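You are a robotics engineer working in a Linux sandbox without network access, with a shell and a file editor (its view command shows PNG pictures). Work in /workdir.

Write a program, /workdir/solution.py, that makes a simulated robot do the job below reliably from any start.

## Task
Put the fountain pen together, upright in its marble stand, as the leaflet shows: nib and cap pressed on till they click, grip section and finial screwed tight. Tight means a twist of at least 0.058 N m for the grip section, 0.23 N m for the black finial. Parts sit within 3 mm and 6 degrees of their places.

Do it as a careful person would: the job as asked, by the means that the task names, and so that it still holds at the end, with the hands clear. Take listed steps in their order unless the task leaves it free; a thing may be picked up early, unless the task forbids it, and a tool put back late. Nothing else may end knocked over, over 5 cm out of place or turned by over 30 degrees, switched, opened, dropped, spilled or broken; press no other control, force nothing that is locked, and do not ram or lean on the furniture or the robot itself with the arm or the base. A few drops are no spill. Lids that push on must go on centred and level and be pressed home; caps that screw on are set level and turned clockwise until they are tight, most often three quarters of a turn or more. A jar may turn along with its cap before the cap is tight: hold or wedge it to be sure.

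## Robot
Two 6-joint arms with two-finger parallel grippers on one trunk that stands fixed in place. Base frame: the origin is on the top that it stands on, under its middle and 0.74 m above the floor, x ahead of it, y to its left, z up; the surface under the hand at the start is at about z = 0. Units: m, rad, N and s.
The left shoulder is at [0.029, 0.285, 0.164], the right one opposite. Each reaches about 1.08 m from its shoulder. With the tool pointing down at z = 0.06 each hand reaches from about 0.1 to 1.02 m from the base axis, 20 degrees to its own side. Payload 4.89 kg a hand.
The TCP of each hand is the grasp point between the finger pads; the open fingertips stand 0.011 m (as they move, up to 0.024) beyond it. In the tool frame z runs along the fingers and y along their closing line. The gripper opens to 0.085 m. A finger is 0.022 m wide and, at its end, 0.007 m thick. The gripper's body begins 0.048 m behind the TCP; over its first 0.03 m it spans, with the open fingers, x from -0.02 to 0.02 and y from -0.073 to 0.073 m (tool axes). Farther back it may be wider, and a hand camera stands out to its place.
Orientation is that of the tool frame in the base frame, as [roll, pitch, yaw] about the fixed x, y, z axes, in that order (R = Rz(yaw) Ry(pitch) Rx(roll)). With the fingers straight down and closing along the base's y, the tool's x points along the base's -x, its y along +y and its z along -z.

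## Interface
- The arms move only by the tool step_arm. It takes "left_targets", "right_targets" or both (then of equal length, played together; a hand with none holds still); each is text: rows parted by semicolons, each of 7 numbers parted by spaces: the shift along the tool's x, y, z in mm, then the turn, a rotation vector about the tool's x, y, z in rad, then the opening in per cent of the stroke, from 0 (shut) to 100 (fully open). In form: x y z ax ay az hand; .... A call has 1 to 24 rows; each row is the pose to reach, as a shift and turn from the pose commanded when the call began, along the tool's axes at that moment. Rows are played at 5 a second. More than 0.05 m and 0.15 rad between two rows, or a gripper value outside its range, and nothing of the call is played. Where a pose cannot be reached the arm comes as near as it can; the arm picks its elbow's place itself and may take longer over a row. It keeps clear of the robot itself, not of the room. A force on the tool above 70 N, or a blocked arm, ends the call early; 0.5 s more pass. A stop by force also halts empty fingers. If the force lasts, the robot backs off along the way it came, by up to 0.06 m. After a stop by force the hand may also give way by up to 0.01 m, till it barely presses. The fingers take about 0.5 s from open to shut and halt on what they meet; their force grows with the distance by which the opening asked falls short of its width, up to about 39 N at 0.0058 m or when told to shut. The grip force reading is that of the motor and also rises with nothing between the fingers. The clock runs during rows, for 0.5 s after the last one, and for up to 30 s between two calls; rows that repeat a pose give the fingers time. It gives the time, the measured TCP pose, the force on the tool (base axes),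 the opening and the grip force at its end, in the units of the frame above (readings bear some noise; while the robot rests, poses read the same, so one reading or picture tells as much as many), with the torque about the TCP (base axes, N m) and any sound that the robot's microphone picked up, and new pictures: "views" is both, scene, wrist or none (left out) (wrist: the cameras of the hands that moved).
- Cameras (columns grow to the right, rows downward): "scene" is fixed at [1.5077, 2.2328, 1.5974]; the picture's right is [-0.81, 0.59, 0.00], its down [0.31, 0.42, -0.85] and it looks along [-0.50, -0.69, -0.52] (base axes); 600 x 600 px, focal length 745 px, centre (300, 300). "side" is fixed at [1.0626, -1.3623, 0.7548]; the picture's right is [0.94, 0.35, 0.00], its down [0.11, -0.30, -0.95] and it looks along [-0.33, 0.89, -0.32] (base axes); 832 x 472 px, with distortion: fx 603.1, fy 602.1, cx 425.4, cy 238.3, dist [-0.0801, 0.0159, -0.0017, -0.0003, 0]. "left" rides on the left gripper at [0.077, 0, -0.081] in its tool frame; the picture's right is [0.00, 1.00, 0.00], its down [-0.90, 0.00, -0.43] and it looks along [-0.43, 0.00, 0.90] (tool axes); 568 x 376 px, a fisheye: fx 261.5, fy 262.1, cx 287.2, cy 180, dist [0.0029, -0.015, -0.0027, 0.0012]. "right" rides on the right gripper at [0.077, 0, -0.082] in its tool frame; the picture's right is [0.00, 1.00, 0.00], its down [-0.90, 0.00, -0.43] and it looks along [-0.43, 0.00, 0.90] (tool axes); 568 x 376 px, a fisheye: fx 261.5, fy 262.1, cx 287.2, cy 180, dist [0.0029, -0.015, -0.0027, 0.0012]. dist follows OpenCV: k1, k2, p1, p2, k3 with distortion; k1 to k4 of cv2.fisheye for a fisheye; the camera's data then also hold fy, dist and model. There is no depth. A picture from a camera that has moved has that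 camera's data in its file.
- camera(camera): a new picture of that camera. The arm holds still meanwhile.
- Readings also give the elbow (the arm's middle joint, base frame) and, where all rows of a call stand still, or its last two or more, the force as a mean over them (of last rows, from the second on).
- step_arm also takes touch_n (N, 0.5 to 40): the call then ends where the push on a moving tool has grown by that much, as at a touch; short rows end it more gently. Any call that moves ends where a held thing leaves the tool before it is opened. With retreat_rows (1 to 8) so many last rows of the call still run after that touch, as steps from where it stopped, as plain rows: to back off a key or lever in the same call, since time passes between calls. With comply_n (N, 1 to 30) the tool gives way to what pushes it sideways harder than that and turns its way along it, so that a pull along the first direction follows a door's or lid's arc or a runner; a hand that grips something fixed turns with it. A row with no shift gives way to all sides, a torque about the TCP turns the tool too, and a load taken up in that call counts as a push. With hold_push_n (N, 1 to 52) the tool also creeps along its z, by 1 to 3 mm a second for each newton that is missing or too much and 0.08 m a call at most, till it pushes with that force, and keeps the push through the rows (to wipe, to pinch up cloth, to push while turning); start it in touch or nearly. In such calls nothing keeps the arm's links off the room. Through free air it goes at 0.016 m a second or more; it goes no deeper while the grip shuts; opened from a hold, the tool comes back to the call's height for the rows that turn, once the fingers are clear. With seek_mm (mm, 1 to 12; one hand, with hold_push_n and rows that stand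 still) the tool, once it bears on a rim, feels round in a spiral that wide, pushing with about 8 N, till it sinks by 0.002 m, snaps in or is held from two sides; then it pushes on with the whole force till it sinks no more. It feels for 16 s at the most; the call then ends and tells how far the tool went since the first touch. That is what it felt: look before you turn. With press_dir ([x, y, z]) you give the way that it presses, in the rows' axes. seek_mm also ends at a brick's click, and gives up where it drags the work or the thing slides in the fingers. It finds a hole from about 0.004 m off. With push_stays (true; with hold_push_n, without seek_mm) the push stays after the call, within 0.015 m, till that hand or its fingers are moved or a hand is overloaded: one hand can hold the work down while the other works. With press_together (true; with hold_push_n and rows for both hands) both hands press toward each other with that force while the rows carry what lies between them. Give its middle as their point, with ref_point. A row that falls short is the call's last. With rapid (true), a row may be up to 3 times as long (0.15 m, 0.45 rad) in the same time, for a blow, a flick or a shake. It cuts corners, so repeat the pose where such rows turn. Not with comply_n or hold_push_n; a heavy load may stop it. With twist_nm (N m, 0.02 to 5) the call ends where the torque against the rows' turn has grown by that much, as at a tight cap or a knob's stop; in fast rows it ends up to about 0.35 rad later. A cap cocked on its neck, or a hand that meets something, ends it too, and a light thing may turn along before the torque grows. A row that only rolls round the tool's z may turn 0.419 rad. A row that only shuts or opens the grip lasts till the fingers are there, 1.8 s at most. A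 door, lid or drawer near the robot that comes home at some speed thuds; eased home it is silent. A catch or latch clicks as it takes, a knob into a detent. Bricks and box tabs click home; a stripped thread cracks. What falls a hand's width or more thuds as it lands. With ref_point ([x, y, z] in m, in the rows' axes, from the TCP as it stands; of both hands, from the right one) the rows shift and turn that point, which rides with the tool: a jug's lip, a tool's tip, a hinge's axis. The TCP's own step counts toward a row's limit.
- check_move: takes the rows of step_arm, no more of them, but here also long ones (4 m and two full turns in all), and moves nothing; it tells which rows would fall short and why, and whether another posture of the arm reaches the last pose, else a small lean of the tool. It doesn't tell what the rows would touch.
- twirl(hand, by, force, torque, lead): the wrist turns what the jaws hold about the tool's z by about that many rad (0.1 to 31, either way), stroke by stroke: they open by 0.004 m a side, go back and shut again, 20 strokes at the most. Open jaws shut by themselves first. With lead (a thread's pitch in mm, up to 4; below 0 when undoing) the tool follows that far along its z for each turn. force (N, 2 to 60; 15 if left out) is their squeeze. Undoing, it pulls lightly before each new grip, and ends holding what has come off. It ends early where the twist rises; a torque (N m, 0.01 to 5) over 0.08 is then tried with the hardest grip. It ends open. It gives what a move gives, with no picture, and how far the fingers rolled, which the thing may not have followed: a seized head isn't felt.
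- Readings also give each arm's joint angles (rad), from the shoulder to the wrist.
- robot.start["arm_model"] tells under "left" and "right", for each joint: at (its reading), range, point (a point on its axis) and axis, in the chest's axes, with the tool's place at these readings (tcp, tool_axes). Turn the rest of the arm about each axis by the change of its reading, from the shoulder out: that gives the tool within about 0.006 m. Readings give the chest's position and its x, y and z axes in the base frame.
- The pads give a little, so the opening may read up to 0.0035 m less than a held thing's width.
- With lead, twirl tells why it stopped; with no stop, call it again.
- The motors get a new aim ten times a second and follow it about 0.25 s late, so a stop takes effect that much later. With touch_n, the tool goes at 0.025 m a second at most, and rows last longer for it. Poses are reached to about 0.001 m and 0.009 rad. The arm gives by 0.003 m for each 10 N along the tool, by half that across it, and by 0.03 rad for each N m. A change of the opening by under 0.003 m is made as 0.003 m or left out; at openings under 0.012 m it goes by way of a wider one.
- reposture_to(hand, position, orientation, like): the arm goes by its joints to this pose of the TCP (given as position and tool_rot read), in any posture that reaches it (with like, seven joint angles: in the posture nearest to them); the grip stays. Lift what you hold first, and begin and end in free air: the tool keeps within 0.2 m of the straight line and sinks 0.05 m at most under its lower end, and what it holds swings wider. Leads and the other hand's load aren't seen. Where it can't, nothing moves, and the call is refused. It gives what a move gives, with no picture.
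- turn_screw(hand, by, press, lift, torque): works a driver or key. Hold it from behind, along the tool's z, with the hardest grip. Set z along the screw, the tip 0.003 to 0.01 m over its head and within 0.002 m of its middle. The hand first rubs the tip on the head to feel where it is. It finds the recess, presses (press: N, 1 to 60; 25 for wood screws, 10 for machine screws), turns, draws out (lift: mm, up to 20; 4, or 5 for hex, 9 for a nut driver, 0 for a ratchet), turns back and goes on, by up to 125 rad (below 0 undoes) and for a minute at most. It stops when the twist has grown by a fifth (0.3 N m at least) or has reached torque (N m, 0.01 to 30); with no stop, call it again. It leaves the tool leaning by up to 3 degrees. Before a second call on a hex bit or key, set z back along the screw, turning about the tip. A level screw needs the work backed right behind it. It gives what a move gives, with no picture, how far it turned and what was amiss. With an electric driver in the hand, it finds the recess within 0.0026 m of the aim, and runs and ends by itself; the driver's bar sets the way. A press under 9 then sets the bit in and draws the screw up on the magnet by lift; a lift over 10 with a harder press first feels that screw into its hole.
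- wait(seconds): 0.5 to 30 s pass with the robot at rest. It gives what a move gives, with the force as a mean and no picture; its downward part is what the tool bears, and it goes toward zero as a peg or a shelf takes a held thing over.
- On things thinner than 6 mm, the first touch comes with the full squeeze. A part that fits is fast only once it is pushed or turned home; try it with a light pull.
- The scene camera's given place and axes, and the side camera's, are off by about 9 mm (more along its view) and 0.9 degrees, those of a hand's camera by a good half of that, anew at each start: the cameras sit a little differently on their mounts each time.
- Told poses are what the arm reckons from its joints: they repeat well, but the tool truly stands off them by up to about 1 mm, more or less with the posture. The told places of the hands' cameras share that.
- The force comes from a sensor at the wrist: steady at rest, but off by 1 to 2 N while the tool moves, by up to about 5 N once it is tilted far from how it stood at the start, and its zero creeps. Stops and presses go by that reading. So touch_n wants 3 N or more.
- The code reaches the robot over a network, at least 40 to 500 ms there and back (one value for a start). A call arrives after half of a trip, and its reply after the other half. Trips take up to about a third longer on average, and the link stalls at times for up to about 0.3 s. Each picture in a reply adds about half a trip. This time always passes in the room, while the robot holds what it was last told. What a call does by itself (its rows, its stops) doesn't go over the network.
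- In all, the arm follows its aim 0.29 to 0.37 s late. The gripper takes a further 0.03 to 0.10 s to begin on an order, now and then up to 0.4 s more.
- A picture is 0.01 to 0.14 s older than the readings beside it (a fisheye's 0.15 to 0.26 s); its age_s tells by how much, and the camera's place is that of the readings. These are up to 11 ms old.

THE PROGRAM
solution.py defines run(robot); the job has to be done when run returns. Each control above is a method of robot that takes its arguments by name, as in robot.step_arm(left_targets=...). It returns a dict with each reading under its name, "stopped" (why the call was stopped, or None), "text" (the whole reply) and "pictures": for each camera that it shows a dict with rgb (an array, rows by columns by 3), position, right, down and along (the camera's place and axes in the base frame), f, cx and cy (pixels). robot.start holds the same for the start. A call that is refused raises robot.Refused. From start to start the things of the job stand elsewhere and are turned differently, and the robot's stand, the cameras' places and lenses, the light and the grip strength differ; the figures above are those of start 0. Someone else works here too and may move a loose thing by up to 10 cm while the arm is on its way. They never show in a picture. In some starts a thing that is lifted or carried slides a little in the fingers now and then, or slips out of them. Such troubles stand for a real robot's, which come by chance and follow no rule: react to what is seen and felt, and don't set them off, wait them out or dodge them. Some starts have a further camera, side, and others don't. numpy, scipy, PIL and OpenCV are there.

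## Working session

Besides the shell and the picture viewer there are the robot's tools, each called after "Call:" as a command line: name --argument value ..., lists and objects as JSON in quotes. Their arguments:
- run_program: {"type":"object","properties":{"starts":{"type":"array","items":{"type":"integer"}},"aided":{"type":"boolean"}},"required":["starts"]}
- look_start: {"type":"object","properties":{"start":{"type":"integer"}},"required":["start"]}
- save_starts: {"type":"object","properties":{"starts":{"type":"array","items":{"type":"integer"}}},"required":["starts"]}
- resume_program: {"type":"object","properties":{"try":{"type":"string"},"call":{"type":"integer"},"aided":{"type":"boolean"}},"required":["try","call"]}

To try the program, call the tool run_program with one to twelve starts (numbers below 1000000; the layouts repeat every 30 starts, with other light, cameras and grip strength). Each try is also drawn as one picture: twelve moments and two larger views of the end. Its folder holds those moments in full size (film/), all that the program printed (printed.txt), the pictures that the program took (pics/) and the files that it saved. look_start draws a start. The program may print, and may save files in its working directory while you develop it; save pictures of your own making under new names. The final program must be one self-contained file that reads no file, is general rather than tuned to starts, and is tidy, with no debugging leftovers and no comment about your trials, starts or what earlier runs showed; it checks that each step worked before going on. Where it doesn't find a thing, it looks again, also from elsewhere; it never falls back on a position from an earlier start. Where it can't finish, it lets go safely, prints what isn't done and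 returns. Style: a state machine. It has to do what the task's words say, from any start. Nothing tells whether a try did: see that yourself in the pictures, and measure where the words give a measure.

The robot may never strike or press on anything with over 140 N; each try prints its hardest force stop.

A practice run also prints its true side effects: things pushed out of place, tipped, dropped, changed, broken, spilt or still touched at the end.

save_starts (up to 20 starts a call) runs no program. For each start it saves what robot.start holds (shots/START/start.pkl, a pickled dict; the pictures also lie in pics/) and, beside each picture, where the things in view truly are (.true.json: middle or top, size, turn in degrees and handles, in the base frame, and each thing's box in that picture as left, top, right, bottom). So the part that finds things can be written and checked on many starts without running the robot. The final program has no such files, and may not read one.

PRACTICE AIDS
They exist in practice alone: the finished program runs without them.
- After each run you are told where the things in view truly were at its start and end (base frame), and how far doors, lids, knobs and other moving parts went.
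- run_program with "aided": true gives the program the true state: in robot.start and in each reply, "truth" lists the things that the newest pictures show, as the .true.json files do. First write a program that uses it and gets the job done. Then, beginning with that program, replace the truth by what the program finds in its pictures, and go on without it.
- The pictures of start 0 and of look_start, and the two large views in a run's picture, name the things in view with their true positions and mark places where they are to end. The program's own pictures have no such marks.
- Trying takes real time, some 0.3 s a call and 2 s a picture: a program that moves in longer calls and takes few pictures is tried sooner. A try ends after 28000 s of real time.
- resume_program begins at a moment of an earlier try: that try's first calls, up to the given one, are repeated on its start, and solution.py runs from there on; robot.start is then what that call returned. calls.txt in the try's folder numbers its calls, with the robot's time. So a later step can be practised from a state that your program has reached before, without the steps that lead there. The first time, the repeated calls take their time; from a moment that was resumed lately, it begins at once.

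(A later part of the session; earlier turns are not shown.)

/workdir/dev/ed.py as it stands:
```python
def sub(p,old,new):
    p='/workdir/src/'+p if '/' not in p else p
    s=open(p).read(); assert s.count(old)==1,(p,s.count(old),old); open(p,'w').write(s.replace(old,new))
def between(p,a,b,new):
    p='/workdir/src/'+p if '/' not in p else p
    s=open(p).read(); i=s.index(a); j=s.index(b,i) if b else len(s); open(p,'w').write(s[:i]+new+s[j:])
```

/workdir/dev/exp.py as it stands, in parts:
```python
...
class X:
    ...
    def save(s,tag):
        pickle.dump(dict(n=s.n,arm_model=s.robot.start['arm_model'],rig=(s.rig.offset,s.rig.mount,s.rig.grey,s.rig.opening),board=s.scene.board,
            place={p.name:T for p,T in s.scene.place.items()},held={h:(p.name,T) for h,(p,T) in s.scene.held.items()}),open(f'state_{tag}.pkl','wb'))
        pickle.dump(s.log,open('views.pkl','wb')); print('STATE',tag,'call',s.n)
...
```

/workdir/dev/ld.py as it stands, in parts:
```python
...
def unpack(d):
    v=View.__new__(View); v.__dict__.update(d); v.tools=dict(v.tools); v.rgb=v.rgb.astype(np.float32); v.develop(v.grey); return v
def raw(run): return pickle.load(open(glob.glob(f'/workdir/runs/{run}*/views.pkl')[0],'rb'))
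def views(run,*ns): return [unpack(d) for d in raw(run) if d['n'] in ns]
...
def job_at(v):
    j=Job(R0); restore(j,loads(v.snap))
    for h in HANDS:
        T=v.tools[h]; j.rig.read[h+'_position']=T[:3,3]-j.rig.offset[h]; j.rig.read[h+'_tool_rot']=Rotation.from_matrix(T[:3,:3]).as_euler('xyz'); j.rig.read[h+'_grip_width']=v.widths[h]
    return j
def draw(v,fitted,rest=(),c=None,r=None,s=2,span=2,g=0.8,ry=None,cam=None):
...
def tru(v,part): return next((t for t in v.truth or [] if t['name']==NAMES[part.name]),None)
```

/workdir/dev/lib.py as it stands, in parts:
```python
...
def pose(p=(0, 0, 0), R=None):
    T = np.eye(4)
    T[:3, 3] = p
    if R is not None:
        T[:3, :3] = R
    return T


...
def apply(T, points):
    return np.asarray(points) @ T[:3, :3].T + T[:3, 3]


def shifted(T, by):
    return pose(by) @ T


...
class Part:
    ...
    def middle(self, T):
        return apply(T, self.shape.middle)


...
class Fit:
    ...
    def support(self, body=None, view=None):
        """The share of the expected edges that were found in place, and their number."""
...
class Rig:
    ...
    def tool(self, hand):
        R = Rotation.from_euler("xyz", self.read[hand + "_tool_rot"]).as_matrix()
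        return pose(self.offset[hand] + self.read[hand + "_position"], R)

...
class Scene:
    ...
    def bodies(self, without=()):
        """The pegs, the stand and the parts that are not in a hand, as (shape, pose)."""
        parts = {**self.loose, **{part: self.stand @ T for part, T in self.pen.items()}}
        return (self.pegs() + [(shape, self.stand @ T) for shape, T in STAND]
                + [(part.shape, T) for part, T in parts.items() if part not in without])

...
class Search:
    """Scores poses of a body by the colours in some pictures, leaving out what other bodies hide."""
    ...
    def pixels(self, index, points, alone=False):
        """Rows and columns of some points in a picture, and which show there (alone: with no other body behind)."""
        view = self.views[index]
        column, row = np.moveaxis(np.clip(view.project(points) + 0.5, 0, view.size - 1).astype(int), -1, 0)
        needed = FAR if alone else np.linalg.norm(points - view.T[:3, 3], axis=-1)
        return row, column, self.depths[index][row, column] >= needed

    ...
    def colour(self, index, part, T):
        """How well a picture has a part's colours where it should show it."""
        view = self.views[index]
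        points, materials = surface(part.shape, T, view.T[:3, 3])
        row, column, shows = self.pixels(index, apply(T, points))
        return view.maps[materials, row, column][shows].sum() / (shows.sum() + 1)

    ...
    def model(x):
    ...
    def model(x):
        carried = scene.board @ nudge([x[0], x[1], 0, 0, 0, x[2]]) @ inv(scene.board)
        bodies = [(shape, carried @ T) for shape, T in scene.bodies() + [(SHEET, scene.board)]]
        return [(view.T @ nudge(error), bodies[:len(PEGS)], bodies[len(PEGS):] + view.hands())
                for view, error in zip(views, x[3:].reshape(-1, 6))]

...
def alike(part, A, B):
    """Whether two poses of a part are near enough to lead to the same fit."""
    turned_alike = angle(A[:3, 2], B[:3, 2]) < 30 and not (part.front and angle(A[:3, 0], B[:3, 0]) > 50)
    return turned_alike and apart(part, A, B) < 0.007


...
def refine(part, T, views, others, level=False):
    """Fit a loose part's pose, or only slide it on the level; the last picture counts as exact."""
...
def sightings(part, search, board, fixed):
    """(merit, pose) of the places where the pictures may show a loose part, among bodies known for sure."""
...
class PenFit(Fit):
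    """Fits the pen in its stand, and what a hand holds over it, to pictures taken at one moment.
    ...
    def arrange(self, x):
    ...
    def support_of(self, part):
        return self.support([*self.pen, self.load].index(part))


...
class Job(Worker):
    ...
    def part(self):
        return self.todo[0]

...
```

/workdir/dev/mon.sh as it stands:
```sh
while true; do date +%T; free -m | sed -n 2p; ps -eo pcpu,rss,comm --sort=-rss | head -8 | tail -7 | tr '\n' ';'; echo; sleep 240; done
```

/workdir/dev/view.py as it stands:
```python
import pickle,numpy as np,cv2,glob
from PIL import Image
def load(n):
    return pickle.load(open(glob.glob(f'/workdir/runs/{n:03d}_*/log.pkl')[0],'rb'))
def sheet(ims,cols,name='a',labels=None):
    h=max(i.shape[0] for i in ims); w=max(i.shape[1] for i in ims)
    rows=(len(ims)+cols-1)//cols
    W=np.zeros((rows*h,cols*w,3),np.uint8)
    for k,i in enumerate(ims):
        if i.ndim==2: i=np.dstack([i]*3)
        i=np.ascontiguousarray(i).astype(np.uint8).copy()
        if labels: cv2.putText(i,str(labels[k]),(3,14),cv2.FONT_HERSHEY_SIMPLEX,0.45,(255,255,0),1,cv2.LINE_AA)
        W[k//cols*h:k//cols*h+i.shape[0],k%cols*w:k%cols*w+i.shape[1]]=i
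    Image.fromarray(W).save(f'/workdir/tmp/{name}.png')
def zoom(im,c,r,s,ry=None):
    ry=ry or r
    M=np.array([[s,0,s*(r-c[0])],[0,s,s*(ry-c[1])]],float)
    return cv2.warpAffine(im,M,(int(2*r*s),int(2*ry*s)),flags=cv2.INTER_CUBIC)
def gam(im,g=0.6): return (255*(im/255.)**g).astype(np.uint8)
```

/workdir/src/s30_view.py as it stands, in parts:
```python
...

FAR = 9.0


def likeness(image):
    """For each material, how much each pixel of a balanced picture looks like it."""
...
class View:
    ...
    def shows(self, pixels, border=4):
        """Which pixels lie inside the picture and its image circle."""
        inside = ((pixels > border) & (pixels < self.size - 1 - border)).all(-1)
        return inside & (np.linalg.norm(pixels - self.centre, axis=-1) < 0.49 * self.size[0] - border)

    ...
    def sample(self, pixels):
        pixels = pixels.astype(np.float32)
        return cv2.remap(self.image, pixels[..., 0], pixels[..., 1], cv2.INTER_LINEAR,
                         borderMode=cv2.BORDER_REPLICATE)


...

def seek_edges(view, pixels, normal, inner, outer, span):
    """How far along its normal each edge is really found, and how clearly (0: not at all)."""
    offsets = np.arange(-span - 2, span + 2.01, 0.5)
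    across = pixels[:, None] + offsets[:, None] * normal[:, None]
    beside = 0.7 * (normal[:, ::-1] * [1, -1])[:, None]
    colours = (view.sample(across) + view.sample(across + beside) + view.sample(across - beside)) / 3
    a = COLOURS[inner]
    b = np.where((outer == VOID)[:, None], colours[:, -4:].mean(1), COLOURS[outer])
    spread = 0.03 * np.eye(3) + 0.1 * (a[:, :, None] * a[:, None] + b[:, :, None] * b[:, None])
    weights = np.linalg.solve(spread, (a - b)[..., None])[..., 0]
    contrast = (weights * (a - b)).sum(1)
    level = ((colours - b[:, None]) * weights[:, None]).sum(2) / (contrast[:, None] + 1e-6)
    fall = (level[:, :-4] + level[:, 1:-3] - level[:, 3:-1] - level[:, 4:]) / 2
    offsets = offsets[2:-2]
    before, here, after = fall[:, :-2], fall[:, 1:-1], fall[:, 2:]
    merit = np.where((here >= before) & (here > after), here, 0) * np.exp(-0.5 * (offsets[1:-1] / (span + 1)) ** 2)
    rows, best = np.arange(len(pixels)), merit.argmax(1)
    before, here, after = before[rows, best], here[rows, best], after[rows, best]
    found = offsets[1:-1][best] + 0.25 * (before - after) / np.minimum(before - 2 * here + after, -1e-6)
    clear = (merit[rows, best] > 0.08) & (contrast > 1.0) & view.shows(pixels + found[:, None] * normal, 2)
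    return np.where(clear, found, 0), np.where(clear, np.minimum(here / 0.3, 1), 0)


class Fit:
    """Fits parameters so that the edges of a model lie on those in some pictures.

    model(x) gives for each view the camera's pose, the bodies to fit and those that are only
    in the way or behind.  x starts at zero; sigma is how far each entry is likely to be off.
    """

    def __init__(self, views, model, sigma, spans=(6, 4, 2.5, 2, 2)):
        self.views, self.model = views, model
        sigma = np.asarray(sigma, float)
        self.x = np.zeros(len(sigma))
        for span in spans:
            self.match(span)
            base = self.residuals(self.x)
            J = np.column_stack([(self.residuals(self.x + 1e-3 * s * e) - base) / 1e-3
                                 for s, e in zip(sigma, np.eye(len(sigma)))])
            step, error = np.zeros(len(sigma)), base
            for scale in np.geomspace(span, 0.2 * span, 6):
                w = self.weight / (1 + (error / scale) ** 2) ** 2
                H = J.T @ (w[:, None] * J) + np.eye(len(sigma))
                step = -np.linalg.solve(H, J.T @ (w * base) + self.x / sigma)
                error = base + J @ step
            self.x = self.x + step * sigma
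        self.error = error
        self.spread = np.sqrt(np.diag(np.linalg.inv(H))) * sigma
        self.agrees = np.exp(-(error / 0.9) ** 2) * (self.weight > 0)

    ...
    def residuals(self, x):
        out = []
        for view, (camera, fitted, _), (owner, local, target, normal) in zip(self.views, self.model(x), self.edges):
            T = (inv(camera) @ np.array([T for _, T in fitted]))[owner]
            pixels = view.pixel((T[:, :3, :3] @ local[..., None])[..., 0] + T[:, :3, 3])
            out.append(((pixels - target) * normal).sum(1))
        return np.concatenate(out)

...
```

Call:
run_program --starts '[1,7,13,22]' --aided true

```text
start 1: the program ran to its end; ended at 242 s after 111 calls; force stops 0; side effects: none; picture: runs/031_start1/film.png
truly, at the start (base frame, m): pen barrel middle [0.595, -0.17, 0.053], turned 90.0 degrees; ink cartridge middle [0.595, -0.25, 0.05], turned 90.0 degrees; gold band middle [0.495, -0.17, 0.024], turned 90.0 degrees; pocket clip middle [0.424, -0.186, 0.018], turned 99.0 degrees; grip section middle [0.635, -0.06, 0.016], turned 74.0 degrees; gold nib middle [0.578, -0.104, 0.014], turned -60.0 degrees; teal pen cap middle [0.428, -0.007, 0.019], turned 127.0 degrees; black finial middle [0.604, 0.177, 0.018], turned 54.0 degrees; marble pen stand middle [0.505, -0.05, 0.035], turned 90.0 degrees; fountain pen board middle [0.515, -0.05, 0.03], turned 90.0 degrees; fountain pen leaflet middle [0.239, -0.05, 0.133], turned 90.0 degrees
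truly, at the end (base frame, m): pen barrel middle [0.505, -0.051, 0.075], turned 90.0 degrees; ink cartridge middle [0.505, -0.051, 0.084], turned 90.0 degrees; gold band middle [0.495, -0.17, 0.024], turned 90.0 degrees; pocket clip middle [0.424, -0.186, 0.018], turned 99.0 degrees; grip section middle [0.636, -0.06, 0.016], turned 74.0 degrees; gold nib middle [0.578, -0.104, 0.014], turned -60.0 degrees; teal pen cap middle [0.428, -0.007, 0.019], turned 127.0 degrees; black finial middle [0.604, 0.177, 0.018], turned 54.0 degrees; marble pen stand middle [0.505, -0.05, 0.035], turned 90.0 degrees; fountain pen board middle [0.515, -0.05, 0.03], turned 90.0 degrees; fountain pen leaflet middle [0.239, -0.05, 0.133], turned 90.0 degrees; stamp carousel board middle [0.5, -0.05, -0.239], turned 90.0 degrees
DEV STOP band SEARCH
calls 111 clock 242 real 380 {'band SEARCH': 10}

start 7: the program ran to its end; ended at 273 s after 108 calls; force stops 0; side effects: none; picture: runs/031_start7/film.png
truly, at the start (base frame, m): pen barrel middle [0.545, -0.02, 0.053], turned 90.0 degrees; ink cartridge middle [0.545, -0.1, 0.05], turned 90.0 degrees; gold band middle [0.445, -0.02, 0.024], turned 90.0 degrees; pocket clip middle [0.421, 0.276, 0.018], turned -53.0 degrees; grip section middle [0.484, -0.142, 0.016], turned 35.0 degrees; gold nib middle [0.594, 0.282, 0.014], turned 21.0 degrees; teal pen cap middle [0.571, 0.013, 0.019], turned -80.0 degrees; black finial middle [0.393, 0.019, 0.018], turned -178.0 degrees; marble pen stand middle [0.455, 0.1, 0.035], turned 90.0 degrees; fountain pen board middle [0.465, 0.1, 0.03], turned 90.0 degrees; fountain pen leaflet middle [0.189, 0.1, 0.133], turned 90.0 degrees
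truly, at the end (base frame, m): pen barrel middle [0.455, 0.099, 0.075], turned 90.0 degrees; ink cartridge middle [0.455, 0.1, 0.084], turned 126.0 degrees; gold band middle [0.445, -0.02, 0.024], turned 90.0 degrees; pocket clip middle [0.421, 0.276, 0.018], turned -53.0 degrees; grip section middle [0.484, -0.142, 0.016], turned 35.0 degrees; gold nib middle [0.594, 0.282, 0.014], turned 21.0 degrees; teal pen cap middle [0.571, 0.013, 0.019], turned -80.0 degrees; black finial middle [0.393, 0.019, 0.018], turned -178.0 degrees; marble pen stand middle [0.455, 0.1, 0.035], turned 90.0 degrees; fountain pen board middle [0.465, 0.1, 0.03], turned 90.0 degrees; green peg stamp middle [0.55, 0.24, -0.211], turned 90.0 degrees; purple peg stamp middle [0.55, 0.315, -0.211], turned 90.0 degrees; fountain pen leaflet middle [0.189, 0.1, 0.133], turned 90.0 degrees; orange peg stamp middle [0.55, 0.39, -0.211], turned 90.0 degrees; brass washer middle [0.56, -0.09, -0.228], turned 90.0 degrees; brass washer middle [0.56, -0.03, -0.228], turned 90.0 degrees
DEV STOP idge SEARCH
calls 108 clock 272 real 398 {'idge RECOVER': 1, 'idge SEARCH': 10}

start 13: the program ran to its end; ended at 327 s after 153 calls; force stops 0; side effects: none; picture: runs/031_start13/film.png
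truly, at the start (base frame, m): pen barrel middle [0.595, -0.02, 0.053], turned 90.0 degrees; ink cartridge middle [0.595, -0.1, 0.05], turned 90.0 degrees; gold band middle [0.495, -0.02, 0.024], turned 90.0 degrees; pocket clip middle [0.469, 0.304, 0.018], turned 21.0 degrees; grip section middle [0.604, 0.051, 0.016], turned 53.0 degrees; gold nib middle [0.685, 0.331, 0.014], turned -36.0 degrees; teal pen cap middle [0.454, 0.175, 0.019], turned 6.0 degrees; black finial middle [0.613, 0.214, 0.02], turned -78.0 degrees; marble pen stand middle [0.505, 0.1, 0.035], turned 90.0 degrees; fountain pen board middle [0.515, 0.1, 0.03], turned 90.0 degrees
truly, at the end (base frame, m): pen barrel middle [0.505, 0.1, 0.075], turned 90.0 degrees; ink cartridge middle [0.505, 0.099, 0.084], turned 92.0 degrees; gold band middle [0.631, 0.099, 0.012], turned 90.0 degrees; pocket clip middle [0.469, 0.304, 0.018], turned 21.0 degrees; grip section middle [0.604, 0.051, 0.016], turned 53.0 degrees; gold nib middle [0.685, 0.331, 0.014], turned -36.0 degrees; teal pen cap middle [0.454, 0.175, 0.019], turned 6.0 degrees; black finial middle [0.613, 0.214, 0.02], turned -78.0 degrees; marble pen stand middle [0.505, 0.1, 0.035], turned 90.0 degrees; fountain pen board middle [0.515, 0.1, 0.03], turned 90.0 degrees; fountain pen leaflet middle [0.239, 0.1, 0.133], turned 90.0 degrees
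DEV STOP band SEARCH
calls 153 clock 327 real 500 {'band LAY_DOWN': 1, 'band SEARCH': 10}

start 22: the program ran to its end; ended at 1040 s after 511 calls; force stops 0; side effects: none; picture: runs/031_start22/film.png
truly, at the start (base frame, m): pen barrel middle [0.545, -0.12, 0.053], turned 90.0 degrees; ink cartridge middle [0.545, -0.2, 0.05], turned 90.0 degrees; gold band middle [0.445, -0.12, 0.024], turned 90.0 degrees; pocket clip middle [0.378, -0.17, 0.018], turned -68.0 degrees; grip section middle [0.506, -0.118, 0.016], turned 70.0 degrees; gold nib middle [0.544, -0.162, 0.014], turned 2.0 degrees; teal pen cap middle [0.546, 0.093, 0.019], turned 82.0 degrees; black finial middle [0.58, 0.012, 0.018], turned 117.0 degrees; marble pen stand middle [0.455, 0.0, 0.035], turned 90.0 degrees; fountain pen board middle [0.465, 0.0, 0.03], turned 90.0 degrees; fountain pen leaflet middle [0.189, 0.0, 0.133], turned 90.0 degrees
truly, at the end (base frame, m): pen barrel middle [0.456, 0.0, 0.075], turned 94.0 degrees; ink cartridge middle [0.456, 0.001, 0.084], turned 71.0 degrees; gold band middle [0.456, 0.0, 0.104], turned 82.0 degrees; pocket clip middle [0.457, 0.0, 0.154], turned 89.0 degrees; grip section middle [0.456, 0.0, 0.121], turned -144.0 degrees; gold nib middle [0.456, 0.0, 0.146], turned 91.0 degrees; teal pen cap middle [0.456, 0.0, 0.145], turned 47.0 degrees; black finial middle [0.456, 0.0, 0.185], turned 111.0 degrees
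The pen is put together.
calls 511 clock 1040 real 2437 {'tion SEARCH': 2, 'nib RECOVER': 1}
```

```bash
cd /workdir; head -12 tmp/mon.txt; for s in 1 7 13; do echo == $s; grep -v SEARCH runs/031_start$s/log.txt | cut -c1-170 | tail -32; done
```

```text
bash: line 287: setsid: command not found
== 1
rrel ALIGN #38 t101 r169
  fit #40 0.57/86 all 0.66 [-1.3  0.8 57. ] tilt 0.4 spin 0 dhold [-0.2  0.1 -0.1] 0 st [-0.1 -0. ] TRUE z58 t1 y0.0
rrel INSERT #47 t108 r183
rrel VERIFY #50 t115 r195
  fit #52 0.70/108 all 0.69 [-0.2  0.2 24.5] tilt 0.2 spin 0  st [ 0.2 -0.3] TRUE z26 t0 y0.0
rrel NEXT #52 t115 r198
idge FIND #52 t115 r198
  seen idge 0.57(0)
idge PICK #57 t128 r212
  grasp right 3.0 (0.0, 0.0, 0.057, 0.011) open 16
  w7.2
idge CARRY #63 t138 r226
idge ALIGN #66 t148 r242
  fit #68 0.63/74 all 0.77 [  1.4   0.8 121.1] tilt 1.3 spin 0 dhold [0.5 0.9 0.7] 1 st [-0.9 -0.5] TRUE z121 t0 y0.0
idge ALIGN #70 t151 r249
  fit #72 0.62/73 all 0.75 [ -0.4   0.7 110.4] tilt 0.5 spin -0 dhold [-0.2  0.6  0.8] 1 st [-0.3 -0.3] TRUE z110 t1 y-1.0
idge INSERT #79 t159 r262
idge VERIFY #83 t169 r283
  fit #85 0.52/15 all 0.79 [-0.  -0.  37.3] tilt 0.4 spin -0  st [-0.2  0.3] TRUE z38 t0 y0.0
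idge NEXT #85 t169 r286
band FIND #85 t169 r286
  seen  nib 0.69(1), clip 0.65(0), band 0.44(1)
  seen clip 0.80(2), band 0.77(2),  nib 0.75(1)
  seen band 0.84(1),  nib 0.72(1)
  seen band 0.45(2)
  seen band 0.77(1), clip 0.67(1)
  seen clip 0.52(1), band 0.38(2)
  seen tion 0.70(1),  nib 0.52(2), band 0.12(2)
  seen band 0.36(3)
  seen cap 0.70(12), band 0.60(1)
  seen cap 0.52(1), band 0.05(185)
STOP
== 7
rrel VERIFY #49 t128 r200
  fit #51 0.78/134 all 0.71 [ 0.1 -0.2 24.9] tilt 0.1 spin 0  st [-0.2  0. ] TRUE z26 t0 y0.0
rrel NEXT #51 t128 r203
idge FIND #51 t128 r203
  seen tion 0.82(0), idge 0.60(0)
idge PICK #56 t143 r220
  grasp right 3.0 (0.0, 0.0, 0.057, 0.011) open 16
  w7.1
idge CARRY #62 t157 r236
idge ALIGN #65 t175 r264
  fit #67 0.63/77 all 0.77 [ -0.4  -0.1 121.3] tilt 0.2 spin 0 dhold [-0.2 -0.3  0.7] 0 st [0.3 0.1] TRUE z122 t0 y32.0
idge ALIGN #69 t178 r272
  fit #71 0.61/75 all 0.76 [ -0.2  -0.  109.4] tilt 0.6 spin -1 dhold [ 0.2 -0.1  0.1] 0 st [-0.1 -0.2] TRUE z110 t0 y32.0
idge INSERT #73 t181 r278
idge VERIFY #77 t192 r295
  fit #79 0.46/15 all 0.77 [ 0.1  0.1 43.6] tilt 0.9 spin -0  st [ 0.3 -0.1] TRUE z38 t0 y36.0
idge PICK #79 t192 r298
  grasp left -0.2 None open 16
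  TROUBLE the ink cartridge is not where it was
idge RECOVER #83 t211 r322
idge FIND #83 t211 r322
  seen idge 0.01(219)
  seen nial 0.92(0)
  seen nial 0.93(1), band 0.83(1), cap 0.82(1), idge 0.01(220)
  seen 
  seen nial 0.91(0)
  seen 
  seen cap 0.51(13), idge 0.27(146)
  seen  nib 0.73(0)
  seen tion 0.88(0), band 0.25(2), idge 0.00(220)
  seen clip 0.82(1)
STOP
== 13
  seen band 0.75(0)
band PICK #82 t180 r295
  grasp right 3.4 (0.0, 0.0, -0.002, 0.011) open 28
  w18.9
band CARRY #88 t192 r310
band ALIGN #91 t208 r338
  fit #93 0.79/82 all 0.76 [ -1.2   1.5 123.4] tilt 0.7 spin -0 dhold [-1.2  1.2 -2.8] 1 st [ 0.2 -0. ] TRUE z126 t0 y0.0
band ALIGN #95 t211 r345
  fit #97 0.76/72 all 0.75 [ -0.2  -0.1 115.3] tilt 1.1 spin 0 dhold [-0.4  0.3 -0.8] 1 st [-0.2  0.3] TRUE z118 t1 y0.0
band INSERT #104 t219 r359
  #105 stopped in row 11 (right hand): the force on the tool change  F[0.3, 0.2, 1.0] T[-0.01, 0.05, 0.0] w18.9
band ALIGN #106 t223 r367
  fit #108 0.73/69 all 0.76 [ -1.1  -0.4 115.3] tilt 0.4 spin -0 dhold [-0.1  0.   0. ] 0 st [ 0.1 -0.4] TRUE z119 t0 y0.0
band INSERT #109 t224 r372
  #110 stopped in row 10 (right hand): the force on the tool change  F[-0.3, -0.2, 0.8] T[0.01, -0.02, 0.0] w18.9
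band ALIGN #111 t228 r379
  fit #113 0.73/69 all 0.75 [  0.7   0.3 116.2] tilt 0.4 spin -0 dhold [ 0.2 -0.2  0.1] 0 st [-0.1  0.2] TRUE z119 t0 y0.0
band INSERT #119 t235 r392
  #120 stopped in row 12 (right hand): the force on the tool change  F[0.4, 0.2, 0.9] T[-0.02, 0.06, 0.0] w18.9
band LAY_DOWN #121 t239 r399
band FIND #126 t250 r414
  seen tion 0.79(0), band 0.41(1)
  seen tion 0.90(0), band 0.82(1)
  seen tion 0.66(1), band 0.23(1)
  seen band 0.83(1), nial 0.68(1)
  seen tion 0.71(0), band 0.13(8)
  seen cap 0.84(1), nial 0.79(0), band 0.46(2)
  seen 
  seen  nib 0.47(0), band 0.01(273)
  seen band 0.02(376)
  seen clip 0.65(0), band 0.08(267)
STOP
```

```bash
cd /workdir/dev && (nohup bash mon.sh > /workdir/tmp/mon.txt 2>&1 &) ; cat > q1.py <<'EOF'
exec(open('/workdir/dev/ld.py').read())
def penfit(run,n,hand,part,guess=None,r=55,s=4):
    V=views(run,n-1,n); j=job_at(V[-1]); sc=j.scene
    held=part not in sc.pen
    f=PenFit(j.rig,sc,V,hand,None if held else part,guess(sc) if guess else None)
    T=inv(f.axis)@f.tool@f.hold if held else f.pen[part]
    print(run,n,(T[:3,3]*1e3).round(1),'%.2f/%d'%f.support_of(part),tru(V[-1],part)['foot_top_z'])
    c=apply(f.axis@T,part.length*EZ)
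    out=[]
    for v,(cam,fitted,rest) in zip(V,f.arrange(f.x)):
        out+=[draw(v,[],c=c,r=r,s=s,cam=cam),draw(v,fitted,rest,c=c,r=r,s=s,cam=cam)]
    return np.hstack(out)
if __name__=='__main__':
    Image.fromarray(np.vstack([penfit('031_start13',93,'right',BAND,r=45),penfit('031_start13',97,'right',BAND,r=45),
      penfit('031_start7',79,'right',CARTRIDGE,lambda sc:pose(0.038*EZ),r=45)])).save('../tmp/a.png')
EOF
python q1.py
```

```text
031_start13 93 [ -1.2   1.5 123.4] 0.79/82 [0.135, 0.141]
031_start13 97 [ -0.2  -0.1 115.3] 0.76/72 [0.127, 0.134]
031_start7 79 [ 0.1  0.1 43.6] 0.46/15 [0.047, 0.12]
```

View /workdir/tmp/a.png

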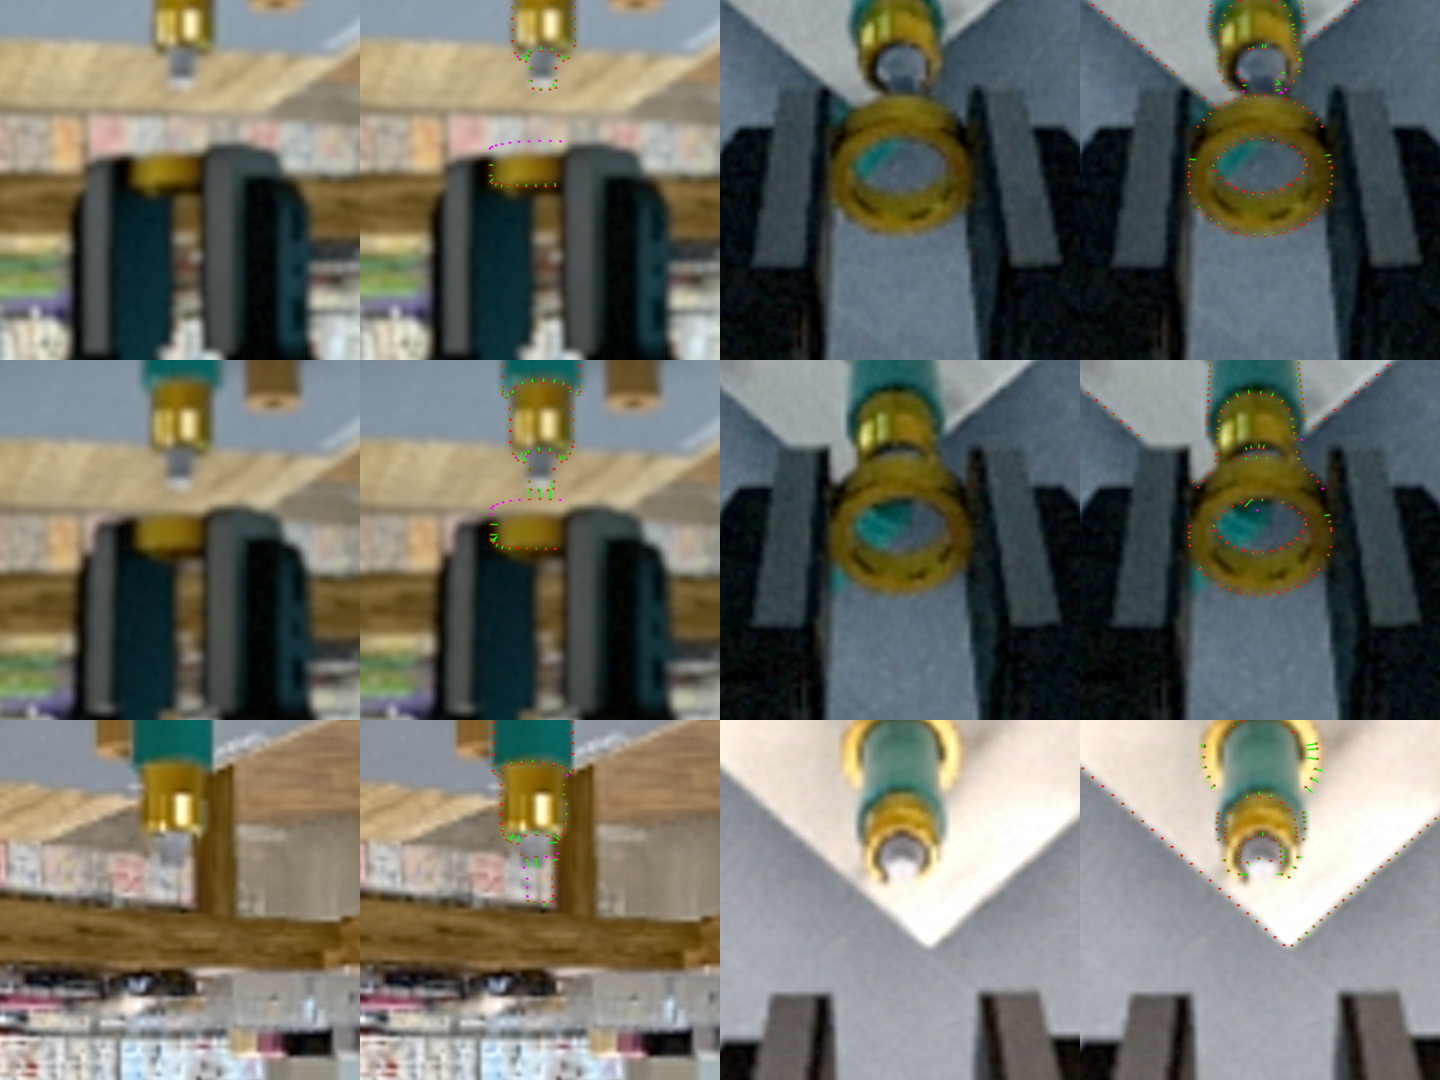

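```bash
cd /workdir/dev && cat > q2.py <<'EOF'
exec(open('/workdir/dev/ld.py').read())
rows=[]
for run,tag in (('031_start1','band FIND'),('031_start13','band FIND'),('026','band FIND'),('031_start22','tion FIND')):
    ns=[d['n'] for d in raw(run) if d['tag']==tag]
    ns=ns[-2:] if 'band' in tag else ns[:2]
    V=views(run,*ns); j=job_at(V[-1]); sc=j.scene; part=j.part
    fixed=sc.bodies(without=j.todo); S=Search(V,[b for b in fixed if b[0] is not MARBLE])
    found=sightings(part,S,sc.board,fixed); T=found[0][1]
    T,f=refine(part,T,V,fixed+[(SHEET,sc.board)])
    print(run,ns,[round(m,2) for m,_ in found[:3]],[('%.2f/%d'%f.support(view=i),round(float(S.colour(i,part,T)),2)) for i in range(2)],(f.x*1e3).round(1),(part.middle(T)*1e3).round(1),tru(V[-1],part)['centre'])
    out=[]
    for v,(cam,fitted,rest) in zip(V,f.model(f.x)):
        c=part.middle(T); out+=[draw(v,[],c=c,r=30,s=5,cam=cam),draw(v,fitted,rest,c=c,r=30,s=5,cam=cam)]
    rows.append(np.hstack(out))
Image.fromarray(np.vstack(rows)).save('../tmp/a.png')
EOF
python q2.py; grep -A8 "^tion FIND" ../runs/031_start22/log.txt | head -24 | cut -c1-150
```

```text
031_start1 [87, 89] [np.float64(0.44), np.float64(0.32), np.float64(0.26)] [('0.70/30', 0.85), ('0.36/14', 0.09)] [ 0.  -0.  -0.4 -5.1  0.   0.  -0.   0.  -0.   0.1] [ 494.  -170.    23.6] [0.495, -0.17, 0.024]
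031_start13 [129, 131] [np.float64(0.41), np.float64(0.14), np.float64(0.12)] [('0.76/44', 0.85), ('0.35/18', 0.43)] [ 0.1  0.1 -0.1  3.  14.2  0.2 -0.   0.   0.1  0.1] [629.8  98.6  11.6] [0.631, 0.099, 0.012]
026 [80, 82] [np.float64(0.48), np.float64(0.3), np.float64(0.29)] [('0.39/19', 0.26), ('0.91/38', 0.7)] [ 0.  -0.  -0.5 13.7  8.5 -0.1  0.   0.1 -0.   0. ] [ 496.1 -120.2   23.5] [0.495, -0.12, 0.024]
031_start22 [118, 121] [np.float64(0.2), np.float64(0.16), np.float64(0.15)] [('0.36/17', 0.66), ('0.00/0', 0.0)] [-0.2 -0.3 -0.1 -4.2  1.3 73.6  0.   0.   0.   0. ] [577.7   6.3  15.7] [0.468, -0.08, 0.017]
tion FIND #116 t233 r372
  seen  nib 0.77(1), tion 0.06(121)
tion SEARCH #121 t245 r388
  seen  nib 0.79(1), tion 0.11(23)
tion SEARCH #124 t257 r400
  seen tion 0.82(1)
tion FIND #127 t266 r410
  seen tion 0.82(1)
tion PICK #131 t273 r418
  grasp right 2.8 (45.0, 0.0, 0.004, 0.0055) open 24
  w15.1
tion CARRY #137 t286 r435
tion ALIGN #140 t298 r458
  fit #142 0.75/41 all 0.71 [  0.1   0.1 127.9] tilt 0.2 spin 60 dhold [ 0.2 -0.1 -0.3] 0 st [0.1 0.9] TRUE z128 t1 y-229.0
tion ALIGN #144 t301 r466
```

View /workdir/tmp/a.png

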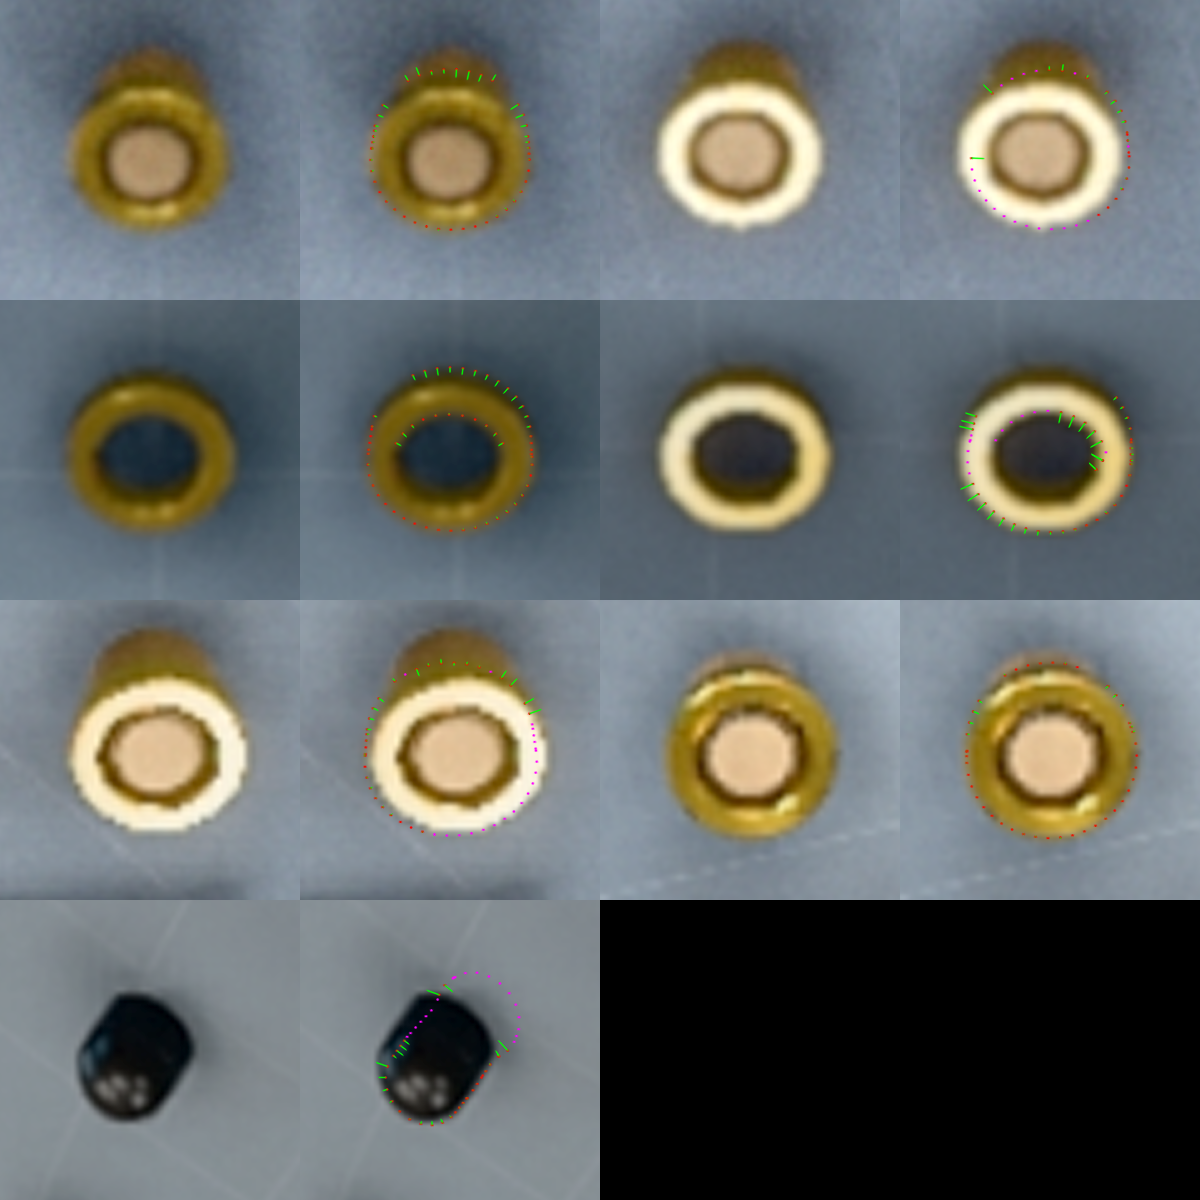

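```bash
cd /workdir/dev && cat > q3.py <<'EOF'
"""replay first ALIGN fits and VERIFY fits against truth"""
exec(open('/workdir/dev/ld.py').read())
import sys
def pairs(run):
    D=raw(run); seen=set()
    for a,b in zip(D,D[1:]):
        if a['hand']=='left' and b['hand']=='right' and b['n']==a['n']+1 and a['tag']==b['tag'] and a['tag'].split()[-1] in('ALIGN','VERIFY') and a['tag'] not in seen:
            seen.add(a['tag']); yield a,b
def ev(run):
    out=[]
    for a,b in pairs(run):
        V=[unpack(a),unpack(b)]; j=job_at(V[-1]); sc=j.scene; part=j.part; held=part not in sc.pen
        t=tru(V[1],part) or tru(V[0],part)
        if t is None: continue
        rest=part.seat+(MM if part.pushes else part.thread)
        f=PenFit(j.rig,sc,V,j.hand,None if held else part,None if held else shifted(sc.pen[part],(rest-sc.pen[part][2,3])*EZ))
        T=inv(f.stand)@f.tool@f.hold if held else f.pen[part]
        e=(apply(T,part.shape.middle)[2]+0.009-t['centre'][2])*1e3
        D=(part.middle(f.tool@f.hold)-part.middle(f.tool@sc.held[j.hand][1]))*1e3 if held else None
        out.append('%s%s %.1f%s'%(a['tag'][:4].strip(),'' if held else '*',e,'(%.1f,%.1f,%.1f)'%tuple(D) if held else '')+' %.2f'%f.support_of(part)[0])
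    print(run[-7:],' | '.join(out),flush=True)
for r in sys.argv[1:]: ev(r)
EOF
python q3.py 026_start0 031_start22 > /tmp/a.txt & python q3.py 031_start1 031_start7 031_start13 027_start21 027_start25 027_start4 > /tmp/b.txt; wait; cat /tmp/a.txt /tmp/b.txt; ls ../runs/031_start1*
```

```text
_start0 rrel -1.0(-0.4,0.0,-0.3) 0.68 | rrel* -1.5 0.77 | idge 0.1(0.1,-0.3,-0.0) 0.61 | idge* 0.3 0.47 | band -1.5(1.4,-0.0,-2.0) 0.82 | band* -0.9 0.73 | tion -0.4(-0.0,-0.1,-1.0) 0.86 | tion* -0.2 0.75 | nib -0.9(0.4,0.6,-0.7) 0.66 | nib* -0.7 0.84 | cap -0.1(-0.7,-0.4,-0.6) 0.89 | cap* -0.4 0.78 | clip 0.6(0.0,0.2,1.7) 0.72 | clip* -0.9 0.96 | nial 0.1(-0.4,0.0,0.5) 0.83 | nial* -0.2 0.75
start22 rrel -0.7(0.3,0.1,-0.5) 0.72 | rrel* -1.2 0.78 | idge -0.0(-0.2,-0.1,0.1) 0.57 | idge* -1.3 0.66 | band -0.9(-0.4,0.3,1.3) 0.76 | band* -1.1 0.92 | tion -0.1(0.1,0.1,-0.3) 0.75 | tion* -0.3 0.74 | nib -0.2(0.0,-0.2,-0.4) 0.65 | nib* -1.0 0.65 | cap -0.1(0.6,1.0,0.0) 0.78 | cap* -0.4 0.80 | clip -0.1(-0.2,0.8,0.1) 0.64 | clip* -0.8 0.85 | nial 0.2(-0.3,-0.4,1.2) 0.80 | nial* -0.1 0.72
_start1 rrel -0.7(-0.1,-0.0,0.5) 0.62 | rrel* -2.0 0.70 | idge 0.5(0.6,0.5,0.7) 0.63 | idge* -1.2 0.52
_start7 rrel -0.5(-0.6,-0.5,-0.5) 0.76 | rrel* -1.6 0.78 | idge -0.2(-0.1,-0.2,0.7) 0.63 | idge* 5.1 0.46
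start13 rrel -0.5(-0.1,-0.1,-1.8) 0.73 | rrel* -1.3 0.81 | idge 0.6(-0.1,0.3,0.6) 0.68 | idge* -0.9 0.66 | band -2.6(-1.2,1.2,-2.8) 0.79
start21 clip -0.6(-1.4,-3.4,-1.1) 0.59
start25 clip -0.9(2.0,-1.8,-0.4) 0.73
_start4 clip -1.0(0.6,0.2,0.4) 0.66
../runs/031_start1:
calls.txt
film
film.png
log.txt
pics
printed.txt
solution.py
states.pkl
views.pkl

../runs/031_start13:
calls.txt
film
film.png
log.txt
pics
printed.txt
solution.py
states.pkl
views.pkl
```

```bash
cd /workdir/dev && cp -r ../src /tmp/src_before && cat > /tmp/e.py <<'EOF'
from ed import *
between('s30_view.py','def seek_edges(','class Fit:','''def falls(colours, a, b):
    """How steeply each row of colours goes over from a to b; not at all, where these are alike."""
    spread = 0.03 * np.eye(3) + 0.1 * (a[:, :, None] * a[:, None] + b[:, :, None] * b[:, None])
    weights = np.linalg.solve(spread, (a - b)[..., None])[..., 0]
    contrast = (weights * (a - b)).sum(1, keepdims=True)
    level = (colours * weights[:, None]).sum(2) * (contrast > 1) / (contrast + 1e-6)
    return (level[:, :-4] + level[:, 1:-3] - level[:, 3:-1] - level[:, 4:]) / 2


def seek_edges(view, pixels, normal, inner, outer, span):
    """How far along its normal each edge is really found, and how clearly (0: not at all)."""
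    offsets = np.arange(-span - 2, span + 2.01, 0.5)
    across = pixels[:, None] + offsets[:, None] * normal[:, None]
    beside = 0.7 * (normal[:, ::-1] * [1, -1])[:, None]
    colours = (view.sample(across) + view.sample(across + beside) + view.sample(across - beside)) / 3
    behind = np.where((outer == VOID)[:, None], colours[:, -4:].mean(1), COLOURS[outer])
    fall = falls(colours, COLOURS[inner], behind)
    gleams = (inner == GOLD) & ((colours[:, :len(offsets) // 2] > 0.85 * GLEAM).all(2).mean(1) > 0.3) & (outer != WHITE)
    fall = np.where(gleams[:, None], falls(colours, np.tile(GLEAM, (len(inner), 1)), behind), fall)
    offsets = offsets[2:-2]
    before, here, after = fall[:, :-2], fall[:, 1:-1], fall[:, 2:]
    merit = np.where((here >= before) & (here > after), here, 0) * np.exp(-0.5 * (offsets[1:-1] / (span + 1)) ** 2)
    rows, best = np.arange(len(pixels)), merit.argmax(1)
    before, here, after = before[rows, best], here[rows, best], after[rows, best]
    found = offsets[1:-1][best] + 0.25 * (before - after) / np.minimum(before - 2 * here + after, -1e-6)
    clear = (merit[rows, best] > 0.08) & view.shows(pixels + found[:, None] * normal, 2)
    return np.where(clear, found, 0), np.where(clear, np.minimum(here / 0.3, 1), 0)


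''')
sub('s30_view.py','FAR = 9.0\n','''FAR = 9.0
GLEAM = np.array([1.7, 1.5, 1.1])     # gold that mirrors a lamp
BLUR = 0.5      # by so many pixels a body may look too large or too small
''')
sub('s30_view.py','''            J = np.column_stack([(self.residuals(self.x + 1e-3 * s * e) - base) / 1e-3
                                 for s, e in zip(sigma, np.eye(len(sigma)))])
            step, error = np.zeros(len(sigma)), base
''','''            outline = 100 * self.seen_by + self.owner
            J = np.column_stack([(self.residuals(self.x + 1e-3 * s * e) - base) / 1e-3 for s, e in zip(sigma, np.eye(len(sigma)))]
                                + [BLUR * (outline == one) for one in np.unique(outline)])
            prior, error = np.pad(self.x / sigma, (0, J.shape[1] - len(sigma))), base
''')
sub('s30_view.py','''                H = J.T @ (w[:, None] * J) + np.eye(len(sigma))
                step = -np.linalg.solve(H, J.T @ (w * base) + self.x / sigma)
                error = base + J @ step
            self.x = self.x + step * sigma
        self.error = error
        self.spread = np.sqrt(np.diag(np.linalg.inv(H))) * sigma
''','''                step = -np.linalg.solve(J.T @ (w[:, None] * J) + np.eye(len(prior)), J.T @ (w * base) + prior)
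                error = base + J @ step
            self.x = self.x + step[:len(sigma)] * sigma
''')
EOF
PYTHONPATH=. python /tmp/e.py; grep -n "\.spread\|\.error" ../src/*.py; python q3.py 026_start0 031_start22 > /tmp/a.txt & python q3.py 031_start1 031_start7 031_start13 027_start21 027_start25 027_start4 > /tmp/b.txt; python q2.py; wait; cat /tmp/a.txt /tmp/b.txt
```

```text
../src/s90_job.py:12:FAILURES = (Trouble, ValueError, TypeError, LookupError, cv2.error)
031_start1 [87, 89] [np.float64(0.55), np.float64(0.35), np.float64(0.3)] [('0.82/37', 0.85), ('0.77/35', 0.15)] [ 0.3  0.2 -1.2 -9.1 14.2 -0.1  0.   0.2 -0.2  0.1] [ 495.  -170.4   22.8] [0.495, -0.17, 0.024]
031_start13 [129, 131] [np.float64(0.65), np.float64(0.16), np.float64(0.16)] [('0.92/40', 0.9), ('0.81/36', 0.36)] [ 0.3  0.1 -0.2 -8.5  5.4  1.1  0.   0.2  0.1  0.1] [630.3  98.6  11.1] [0.631, 0.099, 0.012]
026 [80, 82] [np.float64(0.61), np.float64(0.31), np.float64(0.31)] [('0.71/35', 0.27), ('0.89/37', 0.69)] [ 0.5  0.1 -1.2 32.2 22.  -0.1  0.   0.4 -0.3  0. ] [ 495.8 -120.1   22.8] [0.495, -0.12, 0.024]
031_start22 [118, 121] [np.float64(0.25), np.float64(0.19), np.float64(0.15)] [('0.40/20', 0.62), ('0.00/0', 0.0)] [ -0.2  -0.2   0.2  14.3  -0.3 -18.8  -0.    0.    0.   -0. ] [579.1   1.7  17. ] [0.468, -0.08, 0.017]
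_start0 rrel -1.6(-0.6,0.1,-0.8) 0.74 | rrel* -1.7 0.77 | idge 0.1(-0.0,-0.4,-0.2) 0.68 | idge* 0.5 0.45 | band -0.9(0.9,-0.0,-1.5) 0.86 | band* -1.0 0.78 | tion -0.2(-0.0,-0.1,-0.9) 0.89 | tion* 0.1 0.81 | nib -0.5(0.5,0.7,-0.6) 0.71 | nib* -0.5 0.84 | cap 0.4(-0.8,-0.4,-0.5) 0.91 | cap* 0.0 0.77 | clip -0.0(-0.2,-0.0,1.5) 0.70 | clip* -0.8 0.97 | nial 0.1(-0.5,0.1,0.4) 0.87 | nial* -0.1 0.77
start22 rrel -1.0(0.2,0.1,-0.6) 0.75 | rrel* -1.4 0.76 | idge 0.2(-0.4,-0.2,0.5) 0.68 | idge* 0.2 0.61 | band -0.6(-0.3,0.3,1.3) 0.79 | band* -1.0 0.93 | tion 0.3(0.1,0.2,0.0) 0.77 | tion* 0.0 0.79 | nib 0.4(0.0,-0.3,-0.3) 0.65 | nib* -0.2 0.70 | cap 0.0(0.5,0.9,0.1) 0.79 | cap* -0.2 0.80 | clip 0.1(-0.2,0.9,0.5) 0.68 | clip* -0.7 0.85 | nial 0.2(-0.3,-0.4,1.0) 0.84 | nial* -0.1 0.72
_start1 rrel -1.3(0.1,-0.1,-0.3) 0.66 | rrel* -1.7 0.73 | idge 1.0(0.6,0.4,0.7) 0.65 | idge* -0.9 0.56
_start7 rrel -0.6(-0.5,-0.5,-0.6) 0.76 | rrel* -1.7 0.78 | idge 0.1(-0.3,-0.2,0.8) 0.69 | idge* 5.3 0.46
start13 rrel -0.9(0.0,-0.1,-2.2) 0.73 | rrel* -1.7 0.81 | idge 0.8(-0.1,0.2,0.4) 0.68 | idge* -0.7 0.68 | band -1.9(-1.0,0.9,-2.4) 0.78
start21 clip -0.5(-1.3,-3.2,-0.9) 0.60
start25 clip -0.6(1.8,-1.6,-0.3) 0.81
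_start4 clip -0.8(0.6,0.2,0.4) 0.66
```

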